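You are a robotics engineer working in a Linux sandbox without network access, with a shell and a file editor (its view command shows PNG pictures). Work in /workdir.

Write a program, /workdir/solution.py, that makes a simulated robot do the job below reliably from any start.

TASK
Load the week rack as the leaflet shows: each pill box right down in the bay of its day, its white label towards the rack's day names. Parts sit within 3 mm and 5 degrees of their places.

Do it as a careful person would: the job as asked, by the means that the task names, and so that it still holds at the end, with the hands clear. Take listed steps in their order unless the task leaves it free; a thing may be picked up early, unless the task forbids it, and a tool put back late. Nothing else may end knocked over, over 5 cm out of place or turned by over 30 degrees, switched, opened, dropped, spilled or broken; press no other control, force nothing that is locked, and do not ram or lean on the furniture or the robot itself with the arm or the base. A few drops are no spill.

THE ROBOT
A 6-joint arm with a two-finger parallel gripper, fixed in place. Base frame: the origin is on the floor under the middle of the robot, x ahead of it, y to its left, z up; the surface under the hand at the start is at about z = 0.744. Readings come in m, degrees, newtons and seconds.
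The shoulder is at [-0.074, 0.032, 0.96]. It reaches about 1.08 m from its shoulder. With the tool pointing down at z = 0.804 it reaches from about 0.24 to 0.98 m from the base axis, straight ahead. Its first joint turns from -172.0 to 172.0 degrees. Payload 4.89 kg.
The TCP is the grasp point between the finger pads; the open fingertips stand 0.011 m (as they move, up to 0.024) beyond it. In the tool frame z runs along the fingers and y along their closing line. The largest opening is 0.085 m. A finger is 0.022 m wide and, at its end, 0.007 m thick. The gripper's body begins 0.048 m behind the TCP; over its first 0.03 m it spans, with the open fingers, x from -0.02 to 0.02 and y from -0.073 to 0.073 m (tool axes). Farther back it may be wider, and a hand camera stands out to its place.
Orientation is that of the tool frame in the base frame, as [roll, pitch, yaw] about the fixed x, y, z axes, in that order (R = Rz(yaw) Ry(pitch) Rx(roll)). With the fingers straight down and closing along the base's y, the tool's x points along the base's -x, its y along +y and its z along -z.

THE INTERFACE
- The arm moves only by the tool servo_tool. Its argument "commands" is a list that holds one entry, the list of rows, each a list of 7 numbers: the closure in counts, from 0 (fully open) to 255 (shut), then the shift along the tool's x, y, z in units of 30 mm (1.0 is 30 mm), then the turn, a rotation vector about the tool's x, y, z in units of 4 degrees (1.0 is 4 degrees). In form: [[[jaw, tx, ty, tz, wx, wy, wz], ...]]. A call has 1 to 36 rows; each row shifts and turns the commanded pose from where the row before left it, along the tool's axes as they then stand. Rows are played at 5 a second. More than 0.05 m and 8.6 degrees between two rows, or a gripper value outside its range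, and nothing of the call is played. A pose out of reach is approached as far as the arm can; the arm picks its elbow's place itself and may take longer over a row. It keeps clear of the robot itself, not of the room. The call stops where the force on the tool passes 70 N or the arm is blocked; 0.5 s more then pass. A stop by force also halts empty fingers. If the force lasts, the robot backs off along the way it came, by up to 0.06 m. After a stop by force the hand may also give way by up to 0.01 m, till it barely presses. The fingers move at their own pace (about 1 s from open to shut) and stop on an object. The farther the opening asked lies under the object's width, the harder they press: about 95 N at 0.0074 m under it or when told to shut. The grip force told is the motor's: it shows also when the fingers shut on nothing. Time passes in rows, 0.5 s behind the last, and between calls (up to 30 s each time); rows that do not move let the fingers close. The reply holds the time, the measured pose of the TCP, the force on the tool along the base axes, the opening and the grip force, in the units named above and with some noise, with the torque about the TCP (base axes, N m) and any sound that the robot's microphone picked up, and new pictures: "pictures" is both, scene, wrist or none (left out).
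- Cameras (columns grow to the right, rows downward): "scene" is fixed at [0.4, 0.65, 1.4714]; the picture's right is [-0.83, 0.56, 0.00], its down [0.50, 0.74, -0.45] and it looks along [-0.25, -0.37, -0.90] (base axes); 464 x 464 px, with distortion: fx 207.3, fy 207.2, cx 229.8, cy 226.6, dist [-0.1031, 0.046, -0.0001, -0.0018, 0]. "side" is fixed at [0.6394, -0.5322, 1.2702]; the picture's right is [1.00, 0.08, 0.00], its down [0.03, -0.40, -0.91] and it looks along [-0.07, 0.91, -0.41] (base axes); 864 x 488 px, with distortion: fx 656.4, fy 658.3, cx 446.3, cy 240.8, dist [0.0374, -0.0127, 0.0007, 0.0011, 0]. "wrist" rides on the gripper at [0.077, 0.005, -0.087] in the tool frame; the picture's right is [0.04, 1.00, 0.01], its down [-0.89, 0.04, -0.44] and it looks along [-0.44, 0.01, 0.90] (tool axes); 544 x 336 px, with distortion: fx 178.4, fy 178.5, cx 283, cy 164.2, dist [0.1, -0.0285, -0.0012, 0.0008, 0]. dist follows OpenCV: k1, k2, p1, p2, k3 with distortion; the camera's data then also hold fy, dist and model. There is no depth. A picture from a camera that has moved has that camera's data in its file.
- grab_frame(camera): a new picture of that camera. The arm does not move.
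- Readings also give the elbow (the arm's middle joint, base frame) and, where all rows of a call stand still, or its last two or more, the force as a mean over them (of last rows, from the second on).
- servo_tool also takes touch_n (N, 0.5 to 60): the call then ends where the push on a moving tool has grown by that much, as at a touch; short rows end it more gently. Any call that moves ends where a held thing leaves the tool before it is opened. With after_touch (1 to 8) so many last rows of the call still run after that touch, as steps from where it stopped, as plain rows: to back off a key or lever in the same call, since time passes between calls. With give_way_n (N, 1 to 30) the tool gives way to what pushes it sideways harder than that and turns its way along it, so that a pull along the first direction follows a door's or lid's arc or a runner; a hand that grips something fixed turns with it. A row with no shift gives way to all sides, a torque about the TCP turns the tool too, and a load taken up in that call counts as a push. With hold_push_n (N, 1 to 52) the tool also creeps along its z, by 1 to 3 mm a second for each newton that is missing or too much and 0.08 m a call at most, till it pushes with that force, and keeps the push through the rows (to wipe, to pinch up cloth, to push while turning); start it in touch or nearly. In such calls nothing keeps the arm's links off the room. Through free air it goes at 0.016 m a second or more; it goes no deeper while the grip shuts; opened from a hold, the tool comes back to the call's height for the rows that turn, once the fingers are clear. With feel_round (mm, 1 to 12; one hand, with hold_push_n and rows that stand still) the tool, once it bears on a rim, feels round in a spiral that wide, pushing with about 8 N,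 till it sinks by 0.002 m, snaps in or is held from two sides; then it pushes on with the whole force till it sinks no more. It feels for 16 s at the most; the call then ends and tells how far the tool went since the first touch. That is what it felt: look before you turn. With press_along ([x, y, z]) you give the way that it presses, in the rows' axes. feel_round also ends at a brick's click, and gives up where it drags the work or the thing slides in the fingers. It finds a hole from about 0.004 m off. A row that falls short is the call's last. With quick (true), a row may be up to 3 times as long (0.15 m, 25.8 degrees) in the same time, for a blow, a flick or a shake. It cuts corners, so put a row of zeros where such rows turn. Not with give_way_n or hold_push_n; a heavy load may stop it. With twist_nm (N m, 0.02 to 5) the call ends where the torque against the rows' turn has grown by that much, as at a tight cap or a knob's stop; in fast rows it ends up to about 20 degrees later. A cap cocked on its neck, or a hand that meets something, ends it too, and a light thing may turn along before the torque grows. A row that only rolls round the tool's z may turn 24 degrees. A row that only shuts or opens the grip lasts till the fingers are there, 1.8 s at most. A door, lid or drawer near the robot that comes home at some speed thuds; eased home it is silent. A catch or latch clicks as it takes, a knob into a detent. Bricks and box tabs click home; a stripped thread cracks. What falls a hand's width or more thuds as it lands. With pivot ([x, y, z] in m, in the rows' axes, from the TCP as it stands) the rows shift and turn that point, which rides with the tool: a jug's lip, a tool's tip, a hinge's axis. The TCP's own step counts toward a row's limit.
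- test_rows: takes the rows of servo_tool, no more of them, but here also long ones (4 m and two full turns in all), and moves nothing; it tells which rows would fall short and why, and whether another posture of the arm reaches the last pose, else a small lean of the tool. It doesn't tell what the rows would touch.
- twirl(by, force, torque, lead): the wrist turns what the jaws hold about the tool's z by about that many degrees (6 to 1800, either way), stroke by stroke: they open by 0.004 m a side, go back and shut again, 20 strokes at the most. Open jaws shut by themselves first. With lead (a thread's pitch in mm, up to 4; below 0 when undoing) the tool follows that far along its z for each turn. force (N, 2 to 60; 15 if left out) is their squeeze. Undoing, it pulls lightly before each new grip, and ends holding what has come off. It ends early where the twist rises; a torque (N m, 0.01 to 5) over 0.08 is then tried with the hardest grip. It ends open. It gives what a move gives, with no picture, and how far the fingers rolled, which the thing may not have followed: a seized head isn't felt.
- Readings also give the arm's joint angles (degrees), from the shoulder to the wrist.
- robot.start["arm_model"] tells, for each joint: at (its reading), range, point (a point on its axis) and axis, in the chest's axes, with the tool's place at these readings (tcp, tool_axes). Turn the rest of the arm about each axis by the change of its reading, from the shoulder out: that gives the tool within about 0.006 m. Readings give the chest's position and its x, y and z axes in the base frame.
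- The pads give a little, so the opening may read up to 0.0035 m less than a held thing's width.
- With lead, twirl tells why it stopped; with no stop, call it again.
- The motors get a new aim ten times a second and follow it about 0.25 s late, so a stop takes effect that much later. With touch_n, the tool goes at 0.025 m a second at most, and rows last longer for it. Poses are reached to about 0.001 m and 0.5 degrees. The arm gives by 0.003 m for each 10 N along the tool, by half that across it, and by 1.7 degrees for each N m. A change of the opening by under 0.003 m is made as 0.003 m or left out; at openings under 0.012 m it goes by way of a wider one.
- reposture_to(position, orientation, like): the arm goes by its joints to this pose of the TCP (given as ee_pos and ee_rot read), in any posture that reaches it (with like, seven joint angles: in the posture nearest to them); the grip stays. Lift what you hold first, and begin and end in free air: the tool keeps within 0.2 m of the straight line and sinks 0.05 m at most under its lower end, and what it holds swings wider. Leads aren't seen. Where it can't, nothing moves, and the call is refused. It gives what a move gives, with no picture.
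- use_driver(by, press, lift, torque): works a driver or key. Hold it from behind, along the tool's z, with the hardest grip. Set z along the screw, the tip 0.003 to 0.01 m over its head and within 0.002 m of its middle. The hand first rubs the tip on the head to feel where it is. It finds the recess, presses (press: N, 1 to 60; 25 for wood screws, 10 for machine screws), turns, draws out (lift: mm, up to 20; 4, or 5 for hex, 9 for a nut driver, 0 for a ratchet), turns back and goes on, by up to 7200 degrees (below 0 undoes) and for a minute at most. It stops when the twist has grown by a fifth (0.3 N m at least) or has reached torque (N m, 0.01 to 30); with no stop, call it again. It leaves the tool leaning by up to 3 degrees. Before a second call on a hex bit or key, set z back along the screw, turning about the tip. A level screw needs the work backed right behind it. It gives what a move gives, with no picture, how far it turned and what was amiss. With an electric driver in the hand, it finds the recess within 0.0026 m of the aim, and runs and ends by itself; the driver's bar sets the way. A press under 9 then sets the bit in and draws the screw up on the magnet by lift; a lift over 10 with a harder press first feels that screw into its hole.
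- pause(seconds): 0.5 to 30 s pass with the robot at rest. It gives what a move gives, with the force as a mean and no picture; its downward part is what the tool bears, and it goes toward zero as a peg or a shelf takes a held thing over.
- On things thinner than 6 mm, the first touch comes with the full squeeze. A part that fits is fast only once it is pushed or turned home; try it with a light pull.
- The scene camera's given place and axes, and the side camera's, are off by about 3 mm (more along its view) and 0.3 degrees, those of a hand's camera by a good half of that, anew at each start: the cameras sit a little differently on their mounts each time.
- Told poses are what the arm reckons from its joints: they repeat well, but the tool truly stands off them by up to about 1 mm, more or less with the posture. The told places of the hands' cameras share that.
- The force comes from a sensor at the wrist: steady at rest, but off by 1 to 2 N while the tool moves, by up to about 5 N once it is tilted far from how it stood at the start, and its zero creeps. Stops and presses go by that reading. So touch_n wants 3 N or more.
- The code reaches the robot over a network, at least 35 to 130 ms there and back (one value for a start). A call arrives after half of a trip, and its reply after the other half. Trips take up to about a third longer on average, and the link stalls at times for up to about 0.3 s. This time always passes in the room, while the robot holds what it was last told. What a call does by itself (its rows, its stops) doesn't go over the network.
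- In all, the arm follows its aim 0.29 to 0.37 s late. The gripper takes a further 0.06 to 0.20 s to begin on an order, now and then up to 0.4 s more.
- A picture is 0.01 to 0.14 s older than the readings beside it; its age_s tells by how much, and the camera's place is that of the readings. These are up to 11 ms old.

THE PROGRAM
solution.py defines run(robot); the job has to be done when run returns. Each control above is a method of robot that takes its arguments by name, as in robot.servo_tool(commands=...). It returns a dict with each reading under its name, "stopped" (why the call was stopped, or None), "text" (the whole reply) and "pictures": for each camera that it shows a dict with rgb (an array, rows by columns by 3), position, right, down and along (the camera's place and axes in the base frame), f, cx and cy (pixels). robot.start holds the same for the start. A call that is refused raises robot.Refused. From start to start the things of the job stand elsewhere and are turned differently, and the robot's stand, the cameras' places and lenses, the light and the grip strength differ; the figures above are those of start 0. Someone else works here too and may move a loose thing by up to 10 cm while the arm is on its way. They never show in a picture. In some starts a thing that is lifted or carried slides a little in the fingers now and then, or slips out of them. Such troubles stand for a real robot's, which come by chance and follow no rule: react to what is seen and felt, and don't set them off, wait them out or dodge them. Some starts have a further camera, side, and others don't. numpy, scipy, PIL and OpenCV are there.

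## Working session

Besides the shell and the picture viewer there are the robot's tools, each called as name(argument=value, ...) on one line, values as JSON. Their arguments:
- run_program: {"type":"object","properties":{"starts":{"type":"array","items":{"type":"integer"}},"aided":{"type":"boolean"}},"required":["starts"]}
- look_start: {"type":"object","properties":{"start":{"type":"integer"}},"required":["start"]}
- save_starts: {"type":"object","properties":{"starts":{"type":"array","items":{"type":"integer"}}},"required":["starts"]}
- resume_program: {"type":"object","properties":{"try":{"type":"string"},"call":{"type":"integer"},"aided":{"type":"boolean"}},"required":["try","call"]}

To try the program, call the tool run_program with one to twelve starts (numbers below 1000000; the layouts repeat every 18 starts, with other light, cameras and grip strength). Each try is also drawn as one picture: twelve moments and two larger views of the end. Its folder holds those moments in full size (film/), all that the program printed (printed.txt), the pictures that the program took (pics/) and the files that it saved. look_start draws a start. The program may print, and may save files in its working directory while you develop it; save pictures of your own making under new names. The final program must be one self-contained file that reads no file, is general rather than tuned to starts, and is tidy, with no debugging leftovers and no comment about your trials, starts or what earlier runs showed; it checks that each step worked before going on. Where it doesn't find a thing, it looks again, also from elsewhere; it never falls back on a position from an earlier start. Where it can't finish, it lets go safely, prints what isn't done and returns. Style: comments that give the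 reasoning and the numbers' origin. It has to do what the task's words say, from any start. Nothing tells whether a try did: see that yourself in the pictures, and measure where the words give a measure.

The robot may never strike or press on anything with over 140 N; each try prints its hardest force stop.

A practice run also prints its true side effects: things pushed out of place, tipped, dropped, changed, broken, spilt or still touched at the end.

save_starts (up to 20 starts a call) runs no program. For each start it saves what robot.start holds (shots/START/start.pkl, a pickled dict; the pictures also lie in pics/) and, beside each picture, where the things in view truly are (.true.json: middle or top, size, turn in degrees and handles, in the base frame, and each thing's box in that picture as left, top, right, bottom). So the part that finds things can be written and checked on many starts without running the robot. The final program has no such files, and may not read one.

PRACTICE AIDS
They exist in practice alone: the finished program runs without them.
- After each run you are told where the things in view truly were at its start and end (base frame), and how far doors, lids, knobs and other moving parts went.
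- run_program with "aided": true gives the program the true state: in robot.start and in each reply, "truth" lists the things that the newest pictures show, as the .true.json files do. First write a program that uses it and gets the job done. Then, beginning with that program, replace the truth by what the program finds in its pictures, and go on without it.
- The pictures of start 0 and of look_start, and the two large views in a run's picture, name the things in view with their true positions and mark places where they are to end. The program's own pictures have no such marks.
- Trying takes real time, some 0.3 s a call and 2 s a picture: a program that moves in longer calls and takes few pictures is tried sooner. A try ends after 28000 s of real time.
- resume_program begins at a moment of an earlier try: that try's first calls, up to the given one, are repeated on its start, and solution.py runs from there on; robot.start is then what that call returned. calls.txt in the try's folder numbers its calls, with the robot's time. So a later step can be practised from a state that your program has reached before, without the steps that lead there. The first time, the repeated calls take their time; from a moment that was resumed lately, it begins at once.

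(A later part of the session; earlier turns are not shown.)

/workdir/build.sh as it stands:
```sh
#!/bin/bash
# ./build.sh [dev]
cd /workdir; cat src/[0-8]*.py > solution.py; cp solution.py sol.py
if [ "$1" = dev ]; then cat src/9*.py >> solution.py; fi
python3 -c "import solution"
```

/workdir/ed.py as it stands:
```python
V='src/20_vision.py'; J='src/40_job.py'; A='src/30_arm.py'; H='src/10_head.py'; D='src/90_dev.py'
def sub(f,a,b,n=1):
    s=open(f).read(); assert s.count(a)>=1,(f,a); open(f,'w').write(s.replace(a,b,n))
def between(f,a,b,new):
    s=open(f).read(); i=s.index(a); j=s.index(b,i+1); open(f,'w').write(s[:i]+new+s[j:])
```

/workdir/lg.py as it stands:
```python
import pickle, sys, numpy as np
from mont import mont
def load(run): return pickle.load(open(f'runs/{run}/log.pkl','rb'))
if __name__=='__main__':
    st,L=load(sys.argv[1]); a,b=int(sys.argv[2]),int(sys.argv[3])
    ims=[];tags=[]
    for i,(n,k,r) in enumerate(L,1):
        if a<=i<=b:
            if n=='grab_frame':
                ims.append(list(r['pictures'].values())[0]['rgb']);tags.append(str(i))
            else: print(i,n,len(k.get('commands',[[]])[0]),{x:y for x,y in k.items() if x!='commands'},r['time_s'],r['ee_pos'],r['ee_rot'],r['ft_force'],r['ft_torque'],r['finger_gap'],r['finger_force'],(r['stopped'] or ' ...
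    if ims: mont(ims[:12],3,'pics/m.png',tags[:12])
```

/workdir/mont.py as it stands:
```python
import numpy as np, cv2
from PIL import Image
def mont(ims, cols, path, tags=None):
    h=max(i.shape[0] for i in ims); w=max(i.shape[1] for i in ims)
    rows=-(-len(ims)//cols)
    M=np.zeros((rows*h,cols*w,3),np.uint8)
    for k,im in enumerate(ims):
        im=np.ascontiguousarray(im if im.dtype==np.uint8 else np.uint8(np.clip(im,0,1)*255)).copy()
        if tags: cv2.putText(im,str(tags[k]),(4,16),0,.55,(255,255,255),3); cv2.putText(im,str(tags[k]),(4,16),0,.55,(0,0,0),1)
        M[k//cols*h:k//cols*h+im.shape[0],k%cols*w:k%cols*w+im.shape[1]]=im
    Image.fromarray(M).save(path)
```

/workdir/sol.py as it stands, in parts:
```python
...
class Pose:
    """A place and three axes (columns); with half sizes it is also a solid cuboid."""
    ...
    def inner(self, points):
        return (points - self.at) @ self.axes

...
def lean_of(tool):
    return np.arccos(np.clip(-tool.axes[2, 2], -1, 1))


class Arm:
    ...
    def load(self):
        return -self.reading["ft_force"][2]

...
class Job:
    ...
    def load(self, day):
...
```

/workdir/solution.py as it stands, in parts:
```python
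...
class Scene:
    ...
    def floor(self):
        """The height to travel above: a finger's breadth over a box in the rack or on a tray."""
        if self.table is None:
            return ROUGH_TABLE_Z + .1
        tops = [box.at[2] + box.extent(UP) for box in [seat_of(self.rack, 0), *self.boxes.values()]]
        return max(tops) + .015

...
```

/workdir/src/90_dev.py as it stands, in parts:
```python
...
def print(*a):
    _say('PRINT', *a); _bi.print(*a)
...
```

resume_program(try="032_start161", call=105, aided=true)

```text
start 161: the program ran to its end; ended at 217 s after 2 calls; force stops 0; side effects: pr thursday is still touched; picture: runs/035_start161/film.png
truly, at the start (base frame, m): week rack middle [0.396, 0.604, 0.755], turned 83.0 degrees; monday pill box middle [0.704, 0.492, 0.774], turned 17.0 degrees; tuesday pill box middle [0.048, 0.794, 0.774], turned 133.0 degrees; wednesday pill box middle [0.295, 0.851, 0.769], turned -53.0 degrees; thursday pill box middle [0.598, 0.487, 0.774], turned -126.0 degrees; friday pill box middle [0.16, 0.794, 0.774], turned 109.0 degrees; saturday pill box middle [0.107, 0.907, 0.774], turned -140.0 degrees; sunday pill box middle [0.64, 0.401, 0.774], turned 161.0 degrees; chemist tray middle [0.639, 0.459, 0.747], turned -33.0 degrees
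truly, at the end (base frame, m): week rack middle [0.396, 0.604, 0.755], turned 83.0 degrees; monday pill box middle [0.372, 0.52, 0.777], turned 83.0 degrees; tuesday pill box middle [0.376, 0.548, 0.777], turned 83.0 degrees; wednesday pill box middle [0.379, 0.577, 0.777], turned 83.0 degrees; thursday pill box middle [0.412, 0.637, 0.917], turned -119.0 degrees; friday pill box middle [0.16, 0.794, 0.774], turned 109.0 degrees; saturday pill box middle [0.107, 0.907, 0.774], turned -140.0 degrees; sunday pill box middle [0.64, 0.401, 0.774], turned 161.0 degrees; pill rack leaflet middle [0.511, 0.922, 0.873], turned -29.0 degrees; chemist tray middle [0.639, 0.459, 0.747], turned -33.0 degrees; pill box tray middle [0.12, 0.844, 0.747], turned -16.0 degrees
{'ee_pos': [0.4134, 0.6382, 0.9406], 'ee_rot': [-179.8, 0.2, -119.2], 'ft_force': [0.2, -0.3, -0.2], 'finger_gap': 0.0469, 'finger_force': 33.0, 'stopped': None} []
    week rack [0.396, 0.604, 0.755] 83.0 0
    wednesday pill box [0.379, 0.577, 0.777] 83.0 0
    thursday pill box [0.412, 0.637, 0.917] -119.0 1
```

resume_program(try="032_start161", call=101, aided=true)

```text
start 161: the program ran to its end; ended at 201 s after 2 calls; force stops 0; side effects: pr thursday is still touched; picture: runs/036_start161/film.png
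truly, at the start (base frame, m): week rack middle [0.396, 0.604, 0.755], turned 83.0 degrees; monday pill box middle [0.704, 0.492, 0.774], turned 17.0 degrees; tuesday pill box middle [0.048, 0.794, 0.774], turned 133.0 degrees; wednesday pill box middle [0.295, 0.851, 0.769], turned -53.0 degrees; thursday pill box middle [0.598, 0.487, 0.774], turned -126.0 degrees; friday pill box middle [0.16, 0.794, 0.774], turned 109.0 degrees; saturday pill box middle [0.107, 0.907, 0.774], turned -140.0 degrees; sunday pill box middle [0.64, 0.401, 0.774], turned 161.0 degrees; chemist tray middle [0.639, 0.459, 0.747], turned -33.0 degrees
truly, at the end (base frame, m): week rack middle [0.396, 0.604, 0.755], turned 83.0 degrees; monday pill box middle [0.372, 0.52, 0.777], turned 83.0 degrees; tuesday pill box middle [0.376, 0.548, 0.777], turned 83.0 degrees; wednesday pill box middle [0.379, 0.577, 0.777], turned 83.0 degrees; thursday pill box middle [0.599, 0.487, 0.774], turned -126.0 degrees; friday pill box middle [0.16, 0.794, 0.774], turned 109.0 degrees; saturday pill box middle [0.107, 0.907, 0.774], turned -140.0 degrees; sunday pill box middle [0.64, 0.401, 0.774], turned 161.0 degrees; chemist tray middle [0.639, 0.459, 0.747], turned -33.0 degrees; pill rack leaflet middle [0.511, 0.922, 0.873], turned -29.0 degrees; toggle tin middle [0.992, 0.703, 0.763], turned -18.0 degrees
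{'ee_pos': [0.5999, 0.4872, 0.7957], 'ee_rot': [179.9, 0.0, -125.8], 'ft_force': [0.8, 0.2, 0.7], 'finger_gap': 0.0469, 'finger_force': 33.0, 'stopped': None} []
    week rack [0.396, 0.604, 0.755] 83.0 0
    wednesday pill box [0.379, 0.577, 0.777] 83.0 0
    thursday pill box [0.599, 0.487, 0.774] -126.0 0
```

```bash
cd /workdir && cp final_v5.py solution.py && md5sum solution.py && python3 - <<'EOF'
import cv2,numpy as np
f=cv2.imread('runs/032_start161/film.png')
a=[f[270:350,760:860],f[270:350,1080:1180],f[470:550,440:540]]
cv2.imwrite('pics/m161.png',cv2.resize(np.hstack(a),None,fx=4,fy=4,interpolation=cv2.INTER_CUBIC))
EOF
ls runs/*/log.pkl | wc -l
```

```text
93381680ff6b7f933804a54499bac5e3  solution.py
70
```

View /workdir/pics/m161.png

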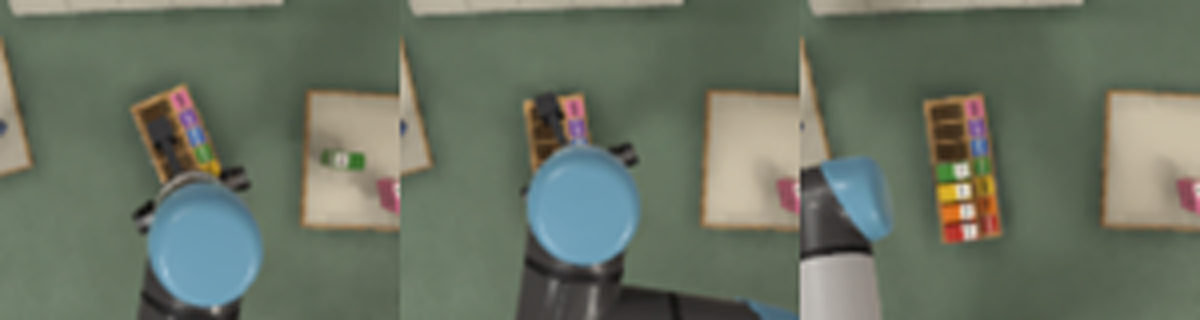

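```bash
cd /workdir && cat > t_slide.py <<'EOF'
import glob,numpy as np
from lg import load
from sol import *
rows=[]
for f in sorted(glob.glob('runs/*/log.pkl')):
    run=f.split('/')[1]
    if run<'012': continue
    st,L=load(run); fresh=True
    for i,(n,k,r) in enumerate(L):
        if n=='servo_tool' and r['finger_force']<3: fresh=True
        if n!='grab_frame' or 'truth' not in r or 'ee_pos' not in L[i-1][2]: continue
        p=L[i-1][2]
        if p['finger_force']<3 or p['finger_gap']<.04 or not fresh: continue
        fresh=False
        tool=Pose(p['ee_pos'],Rotation.from_euler('xyz',p['ee_rot'],True).as_matrix())
        if lean_of(tool)>.15: continue
        b=[t for t in r['truth'] if t['name'].endswith('day pill box')]
        if not b: continue
        t=min(b,key=lambda t:np.linalg.norm(t['centre']-tool.at)); q=tool.inner(np.array(t['centre']))*1000
        rows.append((round(q[2]),round(q[0]),t['tilt'],run,i+1,p['finger_force']))
print(len(rows),dict(zip(*[x.tolist() for x in np.unique([r[0] for r in rows],return_counts=True)])))
for r in sorted(rows)[-14:]: print(r)
EOF
python3 t_slide.py; cat runs/033_start161/calls.txt | tail -5; tail -4 runs/034_start161/calls.txt
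```

```text
273 {19: 1, 20: 3, 21: 25, 22: 58, 23: 93, 24: 47, 25: 14, 26: 9, 27: 5, 28: 2, 29: 7, 30: 2, 31: 2, 33: 1, 34: 1, 38: 1, 39: 1, 40: 1}
(29, 1, 0, '014_start53', 127, 52.0)
(29, 1, 0, '021_start100', 99, 22.1)
(29, 1, 1, '013_start31', 77, 26.0)
(29, 1, 2, '013_start19', 34, 31.3)
(29, 2, 1, '021_start105', 169, 30.3)
(30, 1, 2, '015_start62', 106, 47.0)
(30, 3, 2, '014_start45', 29, 18.3)
(31, 1, 0, '012_start26', 71, 25.1)
(31, 1, 2, '015_start62', 74, 48.3)
(33, -1, 1, '012_start23', 93, 19.3)
(34, 0, 1, '012_start20', 108, 51.0)
(38, 0, 0, '015_start54', 81, 24.1)
(39, 3, 1, '013_start40', 65, 36.3)
(40, 0, 1, '012_start18', 102, 49.2)
100 199.4 s servo_tool
101 201.3 s servo_tool
102 203.0 s servo_tool
103 203.1 s grab_frame
104 203.2 s grab_frame
102 203.0 s servo_tool
103 209.9 s servo_tool
104 209.9 s grab_frame
105 210.0 s grab_frame
```

```bash
cd /workdir && python3 - <<'EOF'
from ed import *
sub(J,'''a finger's breadth over a box in the rack or on a tray."""''','''a finger's breadth over a box in the rack or on a tray.
        A held box needs more, as it can slide down by the 0.026 m that the pads overlap it."""''')
sub(J,'return max(tops) + .015','return max(tops) + (.015 if self.arm.held is None else .028)')
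EOF
./build.sh; cp solution.py final_v6.py; awk 'length>100' solution.py; md5sum solution.py; diff final_v5.py solution.py
```

```text
a7114c4a1f0b2294e82cd9d98655a991  solution.py
1008c1008,1009
<         """The height to travel above: a finger's breadth over a box in the rack or on a tray."""
---
>         """The height to travel above: a finger's breadth over a box in the rack or on a tray.
>         A held box needs more, as it can slide down by the 0.026 m that the pads overlap it."""
1012c1013
<         return max(tops) + .015
---
>         return max(tops) + (.015 if self.arm.held is None else .028)
```

run_program(starts=[161,167,168,169,170,171,172,173,174,175,176,178])

```text
start 161: the program ran to its end; ended at 398 s after 200 calls; force stops 0; side effects: none; picture: runs/037_start161/film.png
truly, at the start (base frame, m): week rack middle [0.396, 0.604, 0.755], turned 83.0 degrees; monday pill box middle [0.704, 0.492, 0.774], turned 17.0 degrees; tuesday pill box middle [0.048, 0.794, 0.774], turned 133.0 degrees; wednesday pill box middle [0.295, 0.851, 0.769], turned -53.0 degrees; thursday pill box middle [0.598, 0.487, 0.774], turned -126.0 degrees; friday pill box middle [0.16, 0.794, 0.774], turned 109.0 degrees; saturday pill box middle [0.107, 0.907, 0.774], turned -140.0 degrees; sunday pill box middle [0.64, 0.401, 0.774], turned 161.0 degrees; chemist tray middle [0.639, 0.459, 0.747], turned -33.0 degrees
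truly, at the end (base frame, m): week rack middle [0.396, 0.605, 0.755], turned 83.0 degrees; monday pill box middle [0.372, 0.52, 0.777], turned 83.0 degrees; tuesday pill box middle [0.376, 0.549, 0.777], turned 83.0 degrees; wednesday pill box middle [0.38, 0.578, 0.777], turned 83.0 degrees; thursday pill box middle [0.383, 0.607, 0.777], turned 83.0 degrees; friday pill box middle [0.387, 0.635, 0.777], turned 82.0 degrees; saturday pill box middle [0.39, 0.664, 0.777], turned 83.0 degrees; sunday pill box middle [0.394, 0.693, 0.777], turned 83.0 degrees; chemist tray middle [0.639, 0.459, 0.747], turned -33.0 degrees
All seven boxes are right down in their bays.

start 167: the program ran to its end; ended at 432 s after 211 calls; force stops 0; side effects: none; picture: runs/037_start167/film.png
truly, at the start (base frame, m): week rack middle [0.55, 0.608, 0.748], turned -21.0 degrees; monday pill box middle [0.702, 0.334, 0.766], turned -27.0 degrees; tuesday pill box middle [0.272, 0.807, 0.766], turned -21.0 degrees; wednesday pill box middle [0.414, 0.764, 0.761], turned -69.0 degrees; thursday pill box middle [0.668, 0.508, 0.761], turned 143.0 degrees; friday pill box middle [0.307, 0.92, 0.766], turned 135.0 degrees; saturday pill box middle [0.218, 0.859, 0.766], turned 73.0 degrees; sunday pill box middle [0.796, 0.353, 0.766], turned -90.0 degrees; chemist tray middle [0.737, 0.346, 0.738], turned -66.0 degrees
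truly, at the end (base frame, m): week rack middle [0.55, 0.608, 0.748], turned -21.0 degrees; monday pill box middle [0.471, 0.653, 0.77], turned -21.0 degrees; tuesday pill box middle [0.499, 0.642, 0.77], turned -22.0 degrees; wednesday pill box middle [0.527, 0.632, 0.77], turned -21.0 degrees; thursday pill box middle [0.555, 0.621, 0.77], turned -22.0 degrees; friday pill box middle [0.583, 0.61, 0.77], turned -22.0 degrees; saturday pill box middle [0.611, 0.599, 0.77], turned -21.0 degrees; sunday pill box middle [0.639, 0.588, 0.77], turned -22.0 degrees; chemist tray middle [0.737, 0.346, 0.738], turned -66.0 degrees; pill rack leaflet middle [0.739, 0.809, 0.865], turned -47.0 degrees
All seven boxes are right down in their bays.

start 168: the program ran to its end; ended at 393 s after 214 calls; force stops 0; side effects: none; picture: runs/037_start168/film.png
truly, at the start (base frame, m): week rack middle [0.502, 0.484, 0.748], turned -52.0 degrees; monday pill box middle [0.829, 0.216, 0.762], turned 7.0 degrees; tuesday pill box middle [0.278, 0.877, 0.762], turned 138.0 degrees; wednesday pill box middle [0.348, 0.708, 0.767], turned -10.0 degrees; thursday pill box middle [0.72, 0.308, 0.767], turned -159.0 degrees; friday pill box middle [0.292, 0.651, 0.767], turned 171.0 degrees; saturday pill box middle [0.759, 0.424, 0.767], turned -32.0 degrees; sunday pill box middle [0.33, 0.796, 0.767], turned 31.0 degrees; pill box tray middle [0.306, 0.717, 0.739], turned -58.0 degrees
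truly, at the end (base frame, m): week rack middle [0.502, 0.484, 0.748], turned -52.0 degrees; monday pill box middle [0.459, 0.563, 0.77], turned -53.0 degrees; tuesday pill box middle [0.477, 0.54, 0.77], turned -52.0 degrees; wednesday pill box middle [0.495, 0.516, 0.77], turned -52.0 degrees; thursday pill box middle [0.514, 0.493, 0.77], turned -52.0 degrees; friday pill box middle [0.532, 0.469, 0.77], turned -52.0 degrees; saturday pill box middle [0.55, 0.445, 0.77], turned -52.0 degrees; sunday pill box middle [0.568, 0.422, 0.77], turned -52.0 degrees; chemist tray middle [0.732, 0.359, 0.739], turned -38.0 degrees; pill box tray middle [0.306, 0.717, 0.739], turned -58.0 degrees
All seven boxes are right down in their bays.

start 169: the program ran to its end; ended at 520 s after 256 calls; force stops 0; side effects: none; picture: runs/037_start169/film.png
truly, at the start (base frame, m): week rack middle [0.44, 0.716, 0.748], turned -128.0 degrees; monday pill box middle [0.875, 0.486, 0.761], turned 44.0 degrees; tuesday pill box middle [0.203, 0.797, 0.766], turned -139.0 degrees; wednesday pill box middle [0.363, 0.813, 0.761], turned -58.0 degrees; thursday pill box middle [0.156, 0.86, 0.766], turned -115.0 degrees; friday pill box middle [0.692, 0.537, 0.766], turned -101.0 degrees; saturday pill box middle [0.671, 0.436, 0.766], turned 8.0 degrees; sunday pill box middle [0.179, 0.961, 0.766], turned -151.0 degrees; chemist tray middle [0.699, 0.47, 0.739], turned -31.0 degrees
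truly, at the end (base frame, m): week rack middle [0.44, 0.716, 0.748], turned -128.0 degrees; monday pill box middle [0.503, 0.776, 0.769], turned -128.0 degrees; tuesday pill box middle [0.486, 0.753, 0.769], turned -128.0 degrees; wednesday pill box middle [0.468, 0.731, 0.769], turned -128.0 degrees; thursday pill box middle [0.45, 0.708, 0.769], turned -128.0 degrees; friday pill box middle [0.433, 0.686, 0.769], turned -128.0 degrees; saturday pill box middle [0.415, 0.663, 0.769], turned -128.0 degrees; sunday pill box middle [0.397, 0.64, 0.769], turned -128.0 degrees; pill rack leaflet middle [0.665, 0.851, 0.866], turned -45.0 degrees; pill box tray middle [0.19, 0.862, 0.739], turned -36.0 degrees; chemist tray middle [0.699, 0.47, 0.739], turned -31.0 degrees
Monday's box: it slipped out of the fingers
Saturday's box: it slipped out of the fingers
All seven boxes are right down in their bays.

start 170: the program ran to its end; ended at 472 s after 228 calls; force stops 0; side effects: none; picture: runs/037_start170/film.png
truly, at the start (base frame, m): week rack middle [0.451, 0.632, 0.746], turned 9.0 degrees; monday pill box middle [0.297, 0.963, 0.764], turned -121.0 degrees; tuesday pill box middle [0.797, 0.432, 0.764], turned 170.0 degrees; wednesday pill box middle [0.189, 0.874, 0.764], turned 78.0 degrees; thursday pill box middle [0.658, 0.653, 0.759], turned 175.0 degrees; friday pill box middle [0.252, 0.854, 0.764], turned -133.0 degrees; saturday pill box middle [0.757, 0.514, 0.764], turned 44.0 degrees; sunday pill box middle [0.236, 0.973, 0.764], turned 143.0 degrees
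truly, at the end (base frame, m): week rack middle [0.452, 0.633, 0.746], turned 9.0 degrees; monday pill box middle [0.364, 0.632, 0.767], turned 9.0 degrees; tuesday pill box middle [0.392, 0.637, 0.767], turned 10.0 degrees; wednesday pill box middle [0.421, 0.641, 0.767], turned 9.0 degrees; thursday pill box middle [0.45, 0.646, 0.767], turned 9.0 degrees; friday pill box middle [0.478, 0.65, 0.767], turned 9.0 degrees; saturday pill box middle [0.507, 0.655, 0.767], turned 9.0 degrees; sunday pill box middle [0.535, 0.66, 0.767], turned 9.0 degrees
All seven boxes are right down in their bays.

start 171: the program ran to its end; ended at 408 s after 210 calls; force stops 0; side effects: none; picture: runs/037_start171/film.png
truly, at the start (base frame, m): week rack middle [0.575, 0.443, 0.764], turned 54.0 degrees; monday pill box middle [0.372, 0.867, 0.783], turned 36.0 degrees; tuesday pill box middle [0.746, 0.221, 0.783], turned 53.0 degrees; wednesday pill box middle [0.51, 0.692, 0.777], turned -159.0 degrees; thursday pill box middle [0.733, 0.408, 0.777], turned -175.0 degrees; friday pill box middle [0.323, 0.837, 0.783], turned -60.0 degrees; saturday pill box middle [0.848, 0.321, 0.783], turned 21.0 degrees; sunday pill box middle [0.427, 0.794, 0.783], turned 162.0 degrees
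truly, at the end (base frame, m): week rack middle [0.575, 0.443, 0.764], turned 54.0 degrees; monday pill box middle [0.511, 0.377, 0.786], turned 55.0 degrees; tuesday pill box middle [0.528, 0.401, 0.786], turned 54.0 degrees; wednesday pill box middle [0.546, 0.426, 0.786], turned 54.0 degrees; thursday pill box middle [0.564, 0.451, 0.786], turned 54.0 degrees; friday pill box middle [0.582, 0.476, 0.786], turned 54.0 degrees; saturday pill box middle [0.599, 0.5, 0.786], turned 54.0 degrees; sunday pill box middle [0.617, 0.525, 0.786], turned 55.0 degrees; chemist tray middle [0.809, 0.24, 0.755], turned -56.0 degrees
All seven boxes are right down in their bays.

start 172: the program ran to its end; ended at 445 s after 227 calls; force stops 0; side effects: none; picture: runs/037_start172/film.png
truly, at the start (base frame, m): week rack middle [0.503, 0.664, 0.758], turned -166.0 degrees; monday pill box middle [0.892, 0.367, 0.772], turned -63.0 degrees; tuesday pill box middle [0.31, 0.847, 0.777], turned 43.0 degrees; wednesday pill box middle [0.298, 0.771, 0.777], turned 49.0 degrees; thursday pill box middle [0.227, 0.842, 0.777], turned 178.0 degrees; friday pill box middle [0.318, 0.689, 0.772], turned 85.0 degrees; saturday pill box middle [0.653, 0.47, 0.777], turned -156.0 degrees; sunday pill box middle [0.765, 0.492, 0.777], turned -123.0 degrees; chemist tray middle [0.699, 0.469, 0.75], turned -52.0 degrees
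truly, at the end (base frame, m): week rack middle [0.503, 0.664, 0.758], turned -166.0 degrees; monday pill box middle [0.591, 0.672, 0.78], turned -166.0 degrees; tuesday pill box middle [0.563, 0.665, 0.78], turned -166.0 degrees; wednesday pill box middle [0.535, 0.658, 0.78], turned -166.0 degrees; thursday pill box middle [0.506, 0.651, 0.78], turned -166.0 degrees; friday pill box middle [0.478, 0.644, 0.78], turned -166.0 degrees; saturday pill box middle [0.449, 0.637, 0.78], turned -166.0 degrees; sunday pill box middle [0.421, 0.63, 0.78], turned -166.0 degrees; chemist tray middle [0.699, 0.469, 0.75], turned -52.0 degrees; pill box tray middle [0.262, 0.82, 0.75], turned -89.0 degrees; pill rack leaflet middle [0.743, 0.781, 0.876], turned -51.0 degrees
All seven boxes are right down in their bays.

start 173: the program ran to its end; ended at 709 s after 311 calls; force stops 0; side effects: none; picture: runs/037_start173/film.png
truly, at the start (base frame, m): week rack middle [0.642, 0.578, 0.764], turned 39.0 degrees; monday pill box middle [0.428, 0.806, 0.783], turned 64.0 degrees; tuesday pill box middle [0.852, 0.207, 0.783], turned -124.0 degrees; wednesday pill box middle [0.498, 0.754, 0.783], turned -102.0 degrees; thursday pill box middle [0.783, 0.276, 0.783], turned -118.0 degrees; friday pill box middle [0.532, 0.658, 0.778], turned -75.0 degrees; saturday pill box middle [0.74, 0.236, 0.783], turned -59.0 degrees; sunday pill box middle [0.515, 0.81, 0.783], turned -34.0 degrees; chemist tray middle [0.806, 0.237, 0.755], turned -69.0 degrees
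truly, at the end (base frame, m): week rack middle [0.643, 0.579, 0.764], turned 39.0 degrees; monday pill box middle [0.563, 0.532, 0.787], turned 39.0 degrees; tuesday pill box middle [0.586, 0.552, 0.787], turned 39.0 degrees; wednesday pill box middle [0.611, 0.571, 0.787], turned 40.0 degrees; thursday pill box middle [0.634, 0.59, 0.787], turned 39.0 degrees; friday pill box middle [0.658, 0.61, 0.787], turned 38.0 degrees; saturday pill box middle [0.682, 0.629, 0.787], turned 39.0 degrees; sunday pill box middle [0.706, 0.648, 0.787], turned 39.0 degrees; pill box tray middle [0.45, 0.78, 0.755], turned -66.0 degrees; pill rack leaflet middle [0.879, 0.687, 0.881], turned -58.0 degrees; chemist tray middle [0.806, 0.237, 0.755], turned -69.0 degrees
Friday's box: it slipped out of the fingers
Friday's box: it slipped out of the fingers
Friday's box: it slipped out of the fingers
All seven boxes are right down in their bays.

start 174: the program ran to its end; ended at 418 s after 211 calls; force stops 0; side effects: none; picture: runs/037_start174/film.png
truly, at the start (base frame, m): week rack middle [0.544, 0.614, 0.755], turned -26.0 degrees; monday pill box middle [0.909, 0.346, 0.769], turned 57.0 degrees; tuesday pill box middle [0.339, 0.842, 0.774], turned -76.0 degrees; wednesday pill box middle [0.49, 0.798, 0.769], turned 95.0 degrees; thursday pill box middle [0.456, 0.886, 0.774], turned 109.0 degrees; friday pill box middle [0.441, 0.747, 0.769], turned 118.0 degrees; saturday pill box middle [0.787, 0.483, 0.774], turned -173.0 degrees; sunday pill box middle [0.71, 0.379, 0.774], turned 55.0 degrees
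truly, at the end (base frame, m): week rack middle [0.544, 0.614, 0.755], turned -26.0 degrees; monday pill box middle [0.469, 0.667, 0.778], turned -27.0 degrees; tuesday pill box middle [0.496, 0.653, 0.778], turned -26.0 degrees; wednesday pill box middle [0.523, 0.64, 0.778], turned -26.0 degrees; thursday pill box middle [0.551, 0.626, 0.778], turned -27.0 degrees; friday pill box middle [0.578, 0.613, 0.778], turned -26.0 degrees; saturday pill box middle [0.605, 0.6, 0.778], turned -27.0 degrees; sunday pill box middle [0.632, 0.586, 0.778], turned -26.0 degrees; chemist tray middle [0.723, 0.424, 0.746], turned -71.0 degrees; pill rack leaflet middle [0.8, 0.755, 0.872], turned -54.0 degrees
All seven boxes are right down in their bays.

start 175: the program ran to its end; ended at 446 s after 223 calls; force stops 0; side effects: none; picture: runs/037_start175/film.png
truly, at the start (base frame, m): week rack middle [0.495, 0.675, 0.765], turned -107.0 degrees; monday pill box middle [0.799, 0.523, 0.784], turned -171.0 degrees; tuesday pill box middle [0.66, 0.494, 0.784], turned -80.0 degrees; wednesday pill box middle [0.417, 0.893, 0.778], turned 54.0 degrees; thursday pill box middle [0.206, 0.891, 0.784], turned 102.0 degrees; friday pill box middle [0.346, 0.818, 0.778], turned 57.0 degrees; saturday pill box middle [0.744, 0.572, 0.784], turned -161.0 degrees; sunday pill box middle [0.252, 0.995, 0.784], turned 177.0 degrees
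truly, at the end (base frame, m): week rack middle [0.495, 0.676, 0.765], turned -106.0 degrees; monday pill box middle [0.535, 0.759, 0.787], turned -106.0 degrees; tuesday pill box middle [0.526, 0.73, 0.787], turned -106.0 degrees; wednesday pill box middle [0.518, 0.701, 0.787], turned -106.0 degrees; thursday pill box middle [0.509, 0.672, 0.787], turned -106.0 degrees; friday pill box middle [0.5, 0.643, 0.787], turned -106.0 degrees; saturday pill box middle [0.492, 0.614, 0.787], turned -106.0 degrees; sunday pill box middle [0.483, 0.585, 0.787], turned -107.0 degrees; chemist tray middle [0.709, 0.533, 0.756], turned -78.0 degrees; pill rack leaflet middle [0.744, 0.851, 0.882], turned -40.0 degrees
All seven boxes are right down in their bays.

start 176: the program ran to its end; ended at 431 s after 223 calls; force stops 0; side effects: none; picture: runs/037_start176/film.png
truly, at the start (base frame, m): week rack middle [0.404, 0.636, 0.764], turned -6.0 degrees; monday pill box middle [0.759, 0.508, 0.778], turned -126.0 degrees; tuesday pill box middle [0.238, 0.829, 0.783], turned -157.0 degrees; wednesday pill box middle [0.304, 0.875, 0.783], turned 127.0 degrees; thursday pill box middle [0.617, 0.583, 0.778], turned -119.0 degrees; friday pill box middle [0.187, 0.876, 0.783], turned -70.0 degrees; saturday pill box middle [0.578, 0.396, 0.783], turned -78.0 degrees; sunday pill box middle [0.267, 0.959, 0.783], turned -2.0 degrees; chemist tray middle [0.626, 0.392, 0.755], turned -41.0 degrees
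truly, at the end (base frame, m): week rack middle [0.404, 0.637, 0.764], turned -6.0 degrees; monday pill box middle [0.315, 0.661, 0.787], turned -6.0 degrees; tuesday pill box middle [0.345, 0.658, 0.787], turned -7.0 degrees; wednesday pill box middle [0.376, 0.655, 0.787], turned -7.0 degrees; thursday pill box middle [0.406, 0.651, 0.787], turned -6.0 degrees; friday pill box middle [0.436, 0.648, 0.787], turned -7.0 degrees; saturday pill box middle [0.467, 0.645, 0.787], turned -6.0 degrees; sunday pill box middle [0.497, 0.641, 0.787], turned -7.0 degrees; chemist tray middle [0.626, 0.392, 0.755], turned -41.0 degrees; pill rack leaflet middle [0.648, 0.798, 0.881], turned -27.0 degrees; pill box tray middle [0.266, 0.885, 0.755], turned -62.0 degrees
All seven boxes are right down in their bays.

start 178: the program ran to its end; ended at 465 s after 234 calls; force stops 0; side effects: none; picture: runs/037_start178/film.png
truly, at the start (base frame, m): week rack middle [0.353, 0.753, 0.756], turned -113.0 degrees; monday pill box middle [0.199, 0.923, 0.775], turned 78.0 degrees; tuesday pill box middle [0.646, 0.512, 0.775], turned -33.0 degrees; wednesday pill box middle [0.182, 0.859, 0.775], turned -171.0 degrees; thursday pill box middle [0.593, 0.651, 0.77], turned -55.0 degrees; friday pill box middle [0.127, 0.993, 0.775], turned 58.0 degrees; saturday pill box middle [0.046, 0.876, 0.775], turned 28.0 degrees; sunday pill box middle [0.758, 0.476, 0.775], turned -172.0 degrees; chemist tray middle [0.682, 0.498, 0.747], turned -58.0 degrees
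truly, at the end (base frame, m): week rack middle [0.353, 0.753, 0.756], turned -113.0 degrees; monday pill box middle [0.4, 0.83, 0.778], turned -113.0 degrees; tuesday pill box middle [0.389, 0.803, 0.778], turned -113.0 degrees; wednesday pill box middle [0.377, 0.775, 0.778], turned -113.0 degrees; thursday pill box middle [0.366, 0.748, 0.778], turned -113.0 degrees; friday pill box middle [0.354, 0.72, 0.778], turned -113.0 degrees; saturday pill box middle [0.343, 0.693, 0.778], turned -113.0 degrees; sunday pill box middle [0.332, 0.665, 0.778], turned -113.0 degrees; pill box tray middle [0.136, 0.917, 0.747], turned -24.0 degrees; pill rack leaflet middle [0.623, 0.895, 0.874], turned -32.0 degrees
Wednesday's box: it slipped out of the fingers
All seven boxes are right down in their bays.
```

```bash
cd /workdir && md5sum solution.py final_v6.py && python3 -m py_compile solution.py && wc -l solution.py && grep -nE "open\(|imwrite|imread|pickle|truth|np\.save|np\.load" solution.py; echo done
```

```text
a7114c4a1f0b2294e82cd9d98655a991  solution.py
a7114c4a1f0b2294e82cd9d98655a991  final_v6.py
1705 solution.py
done
```

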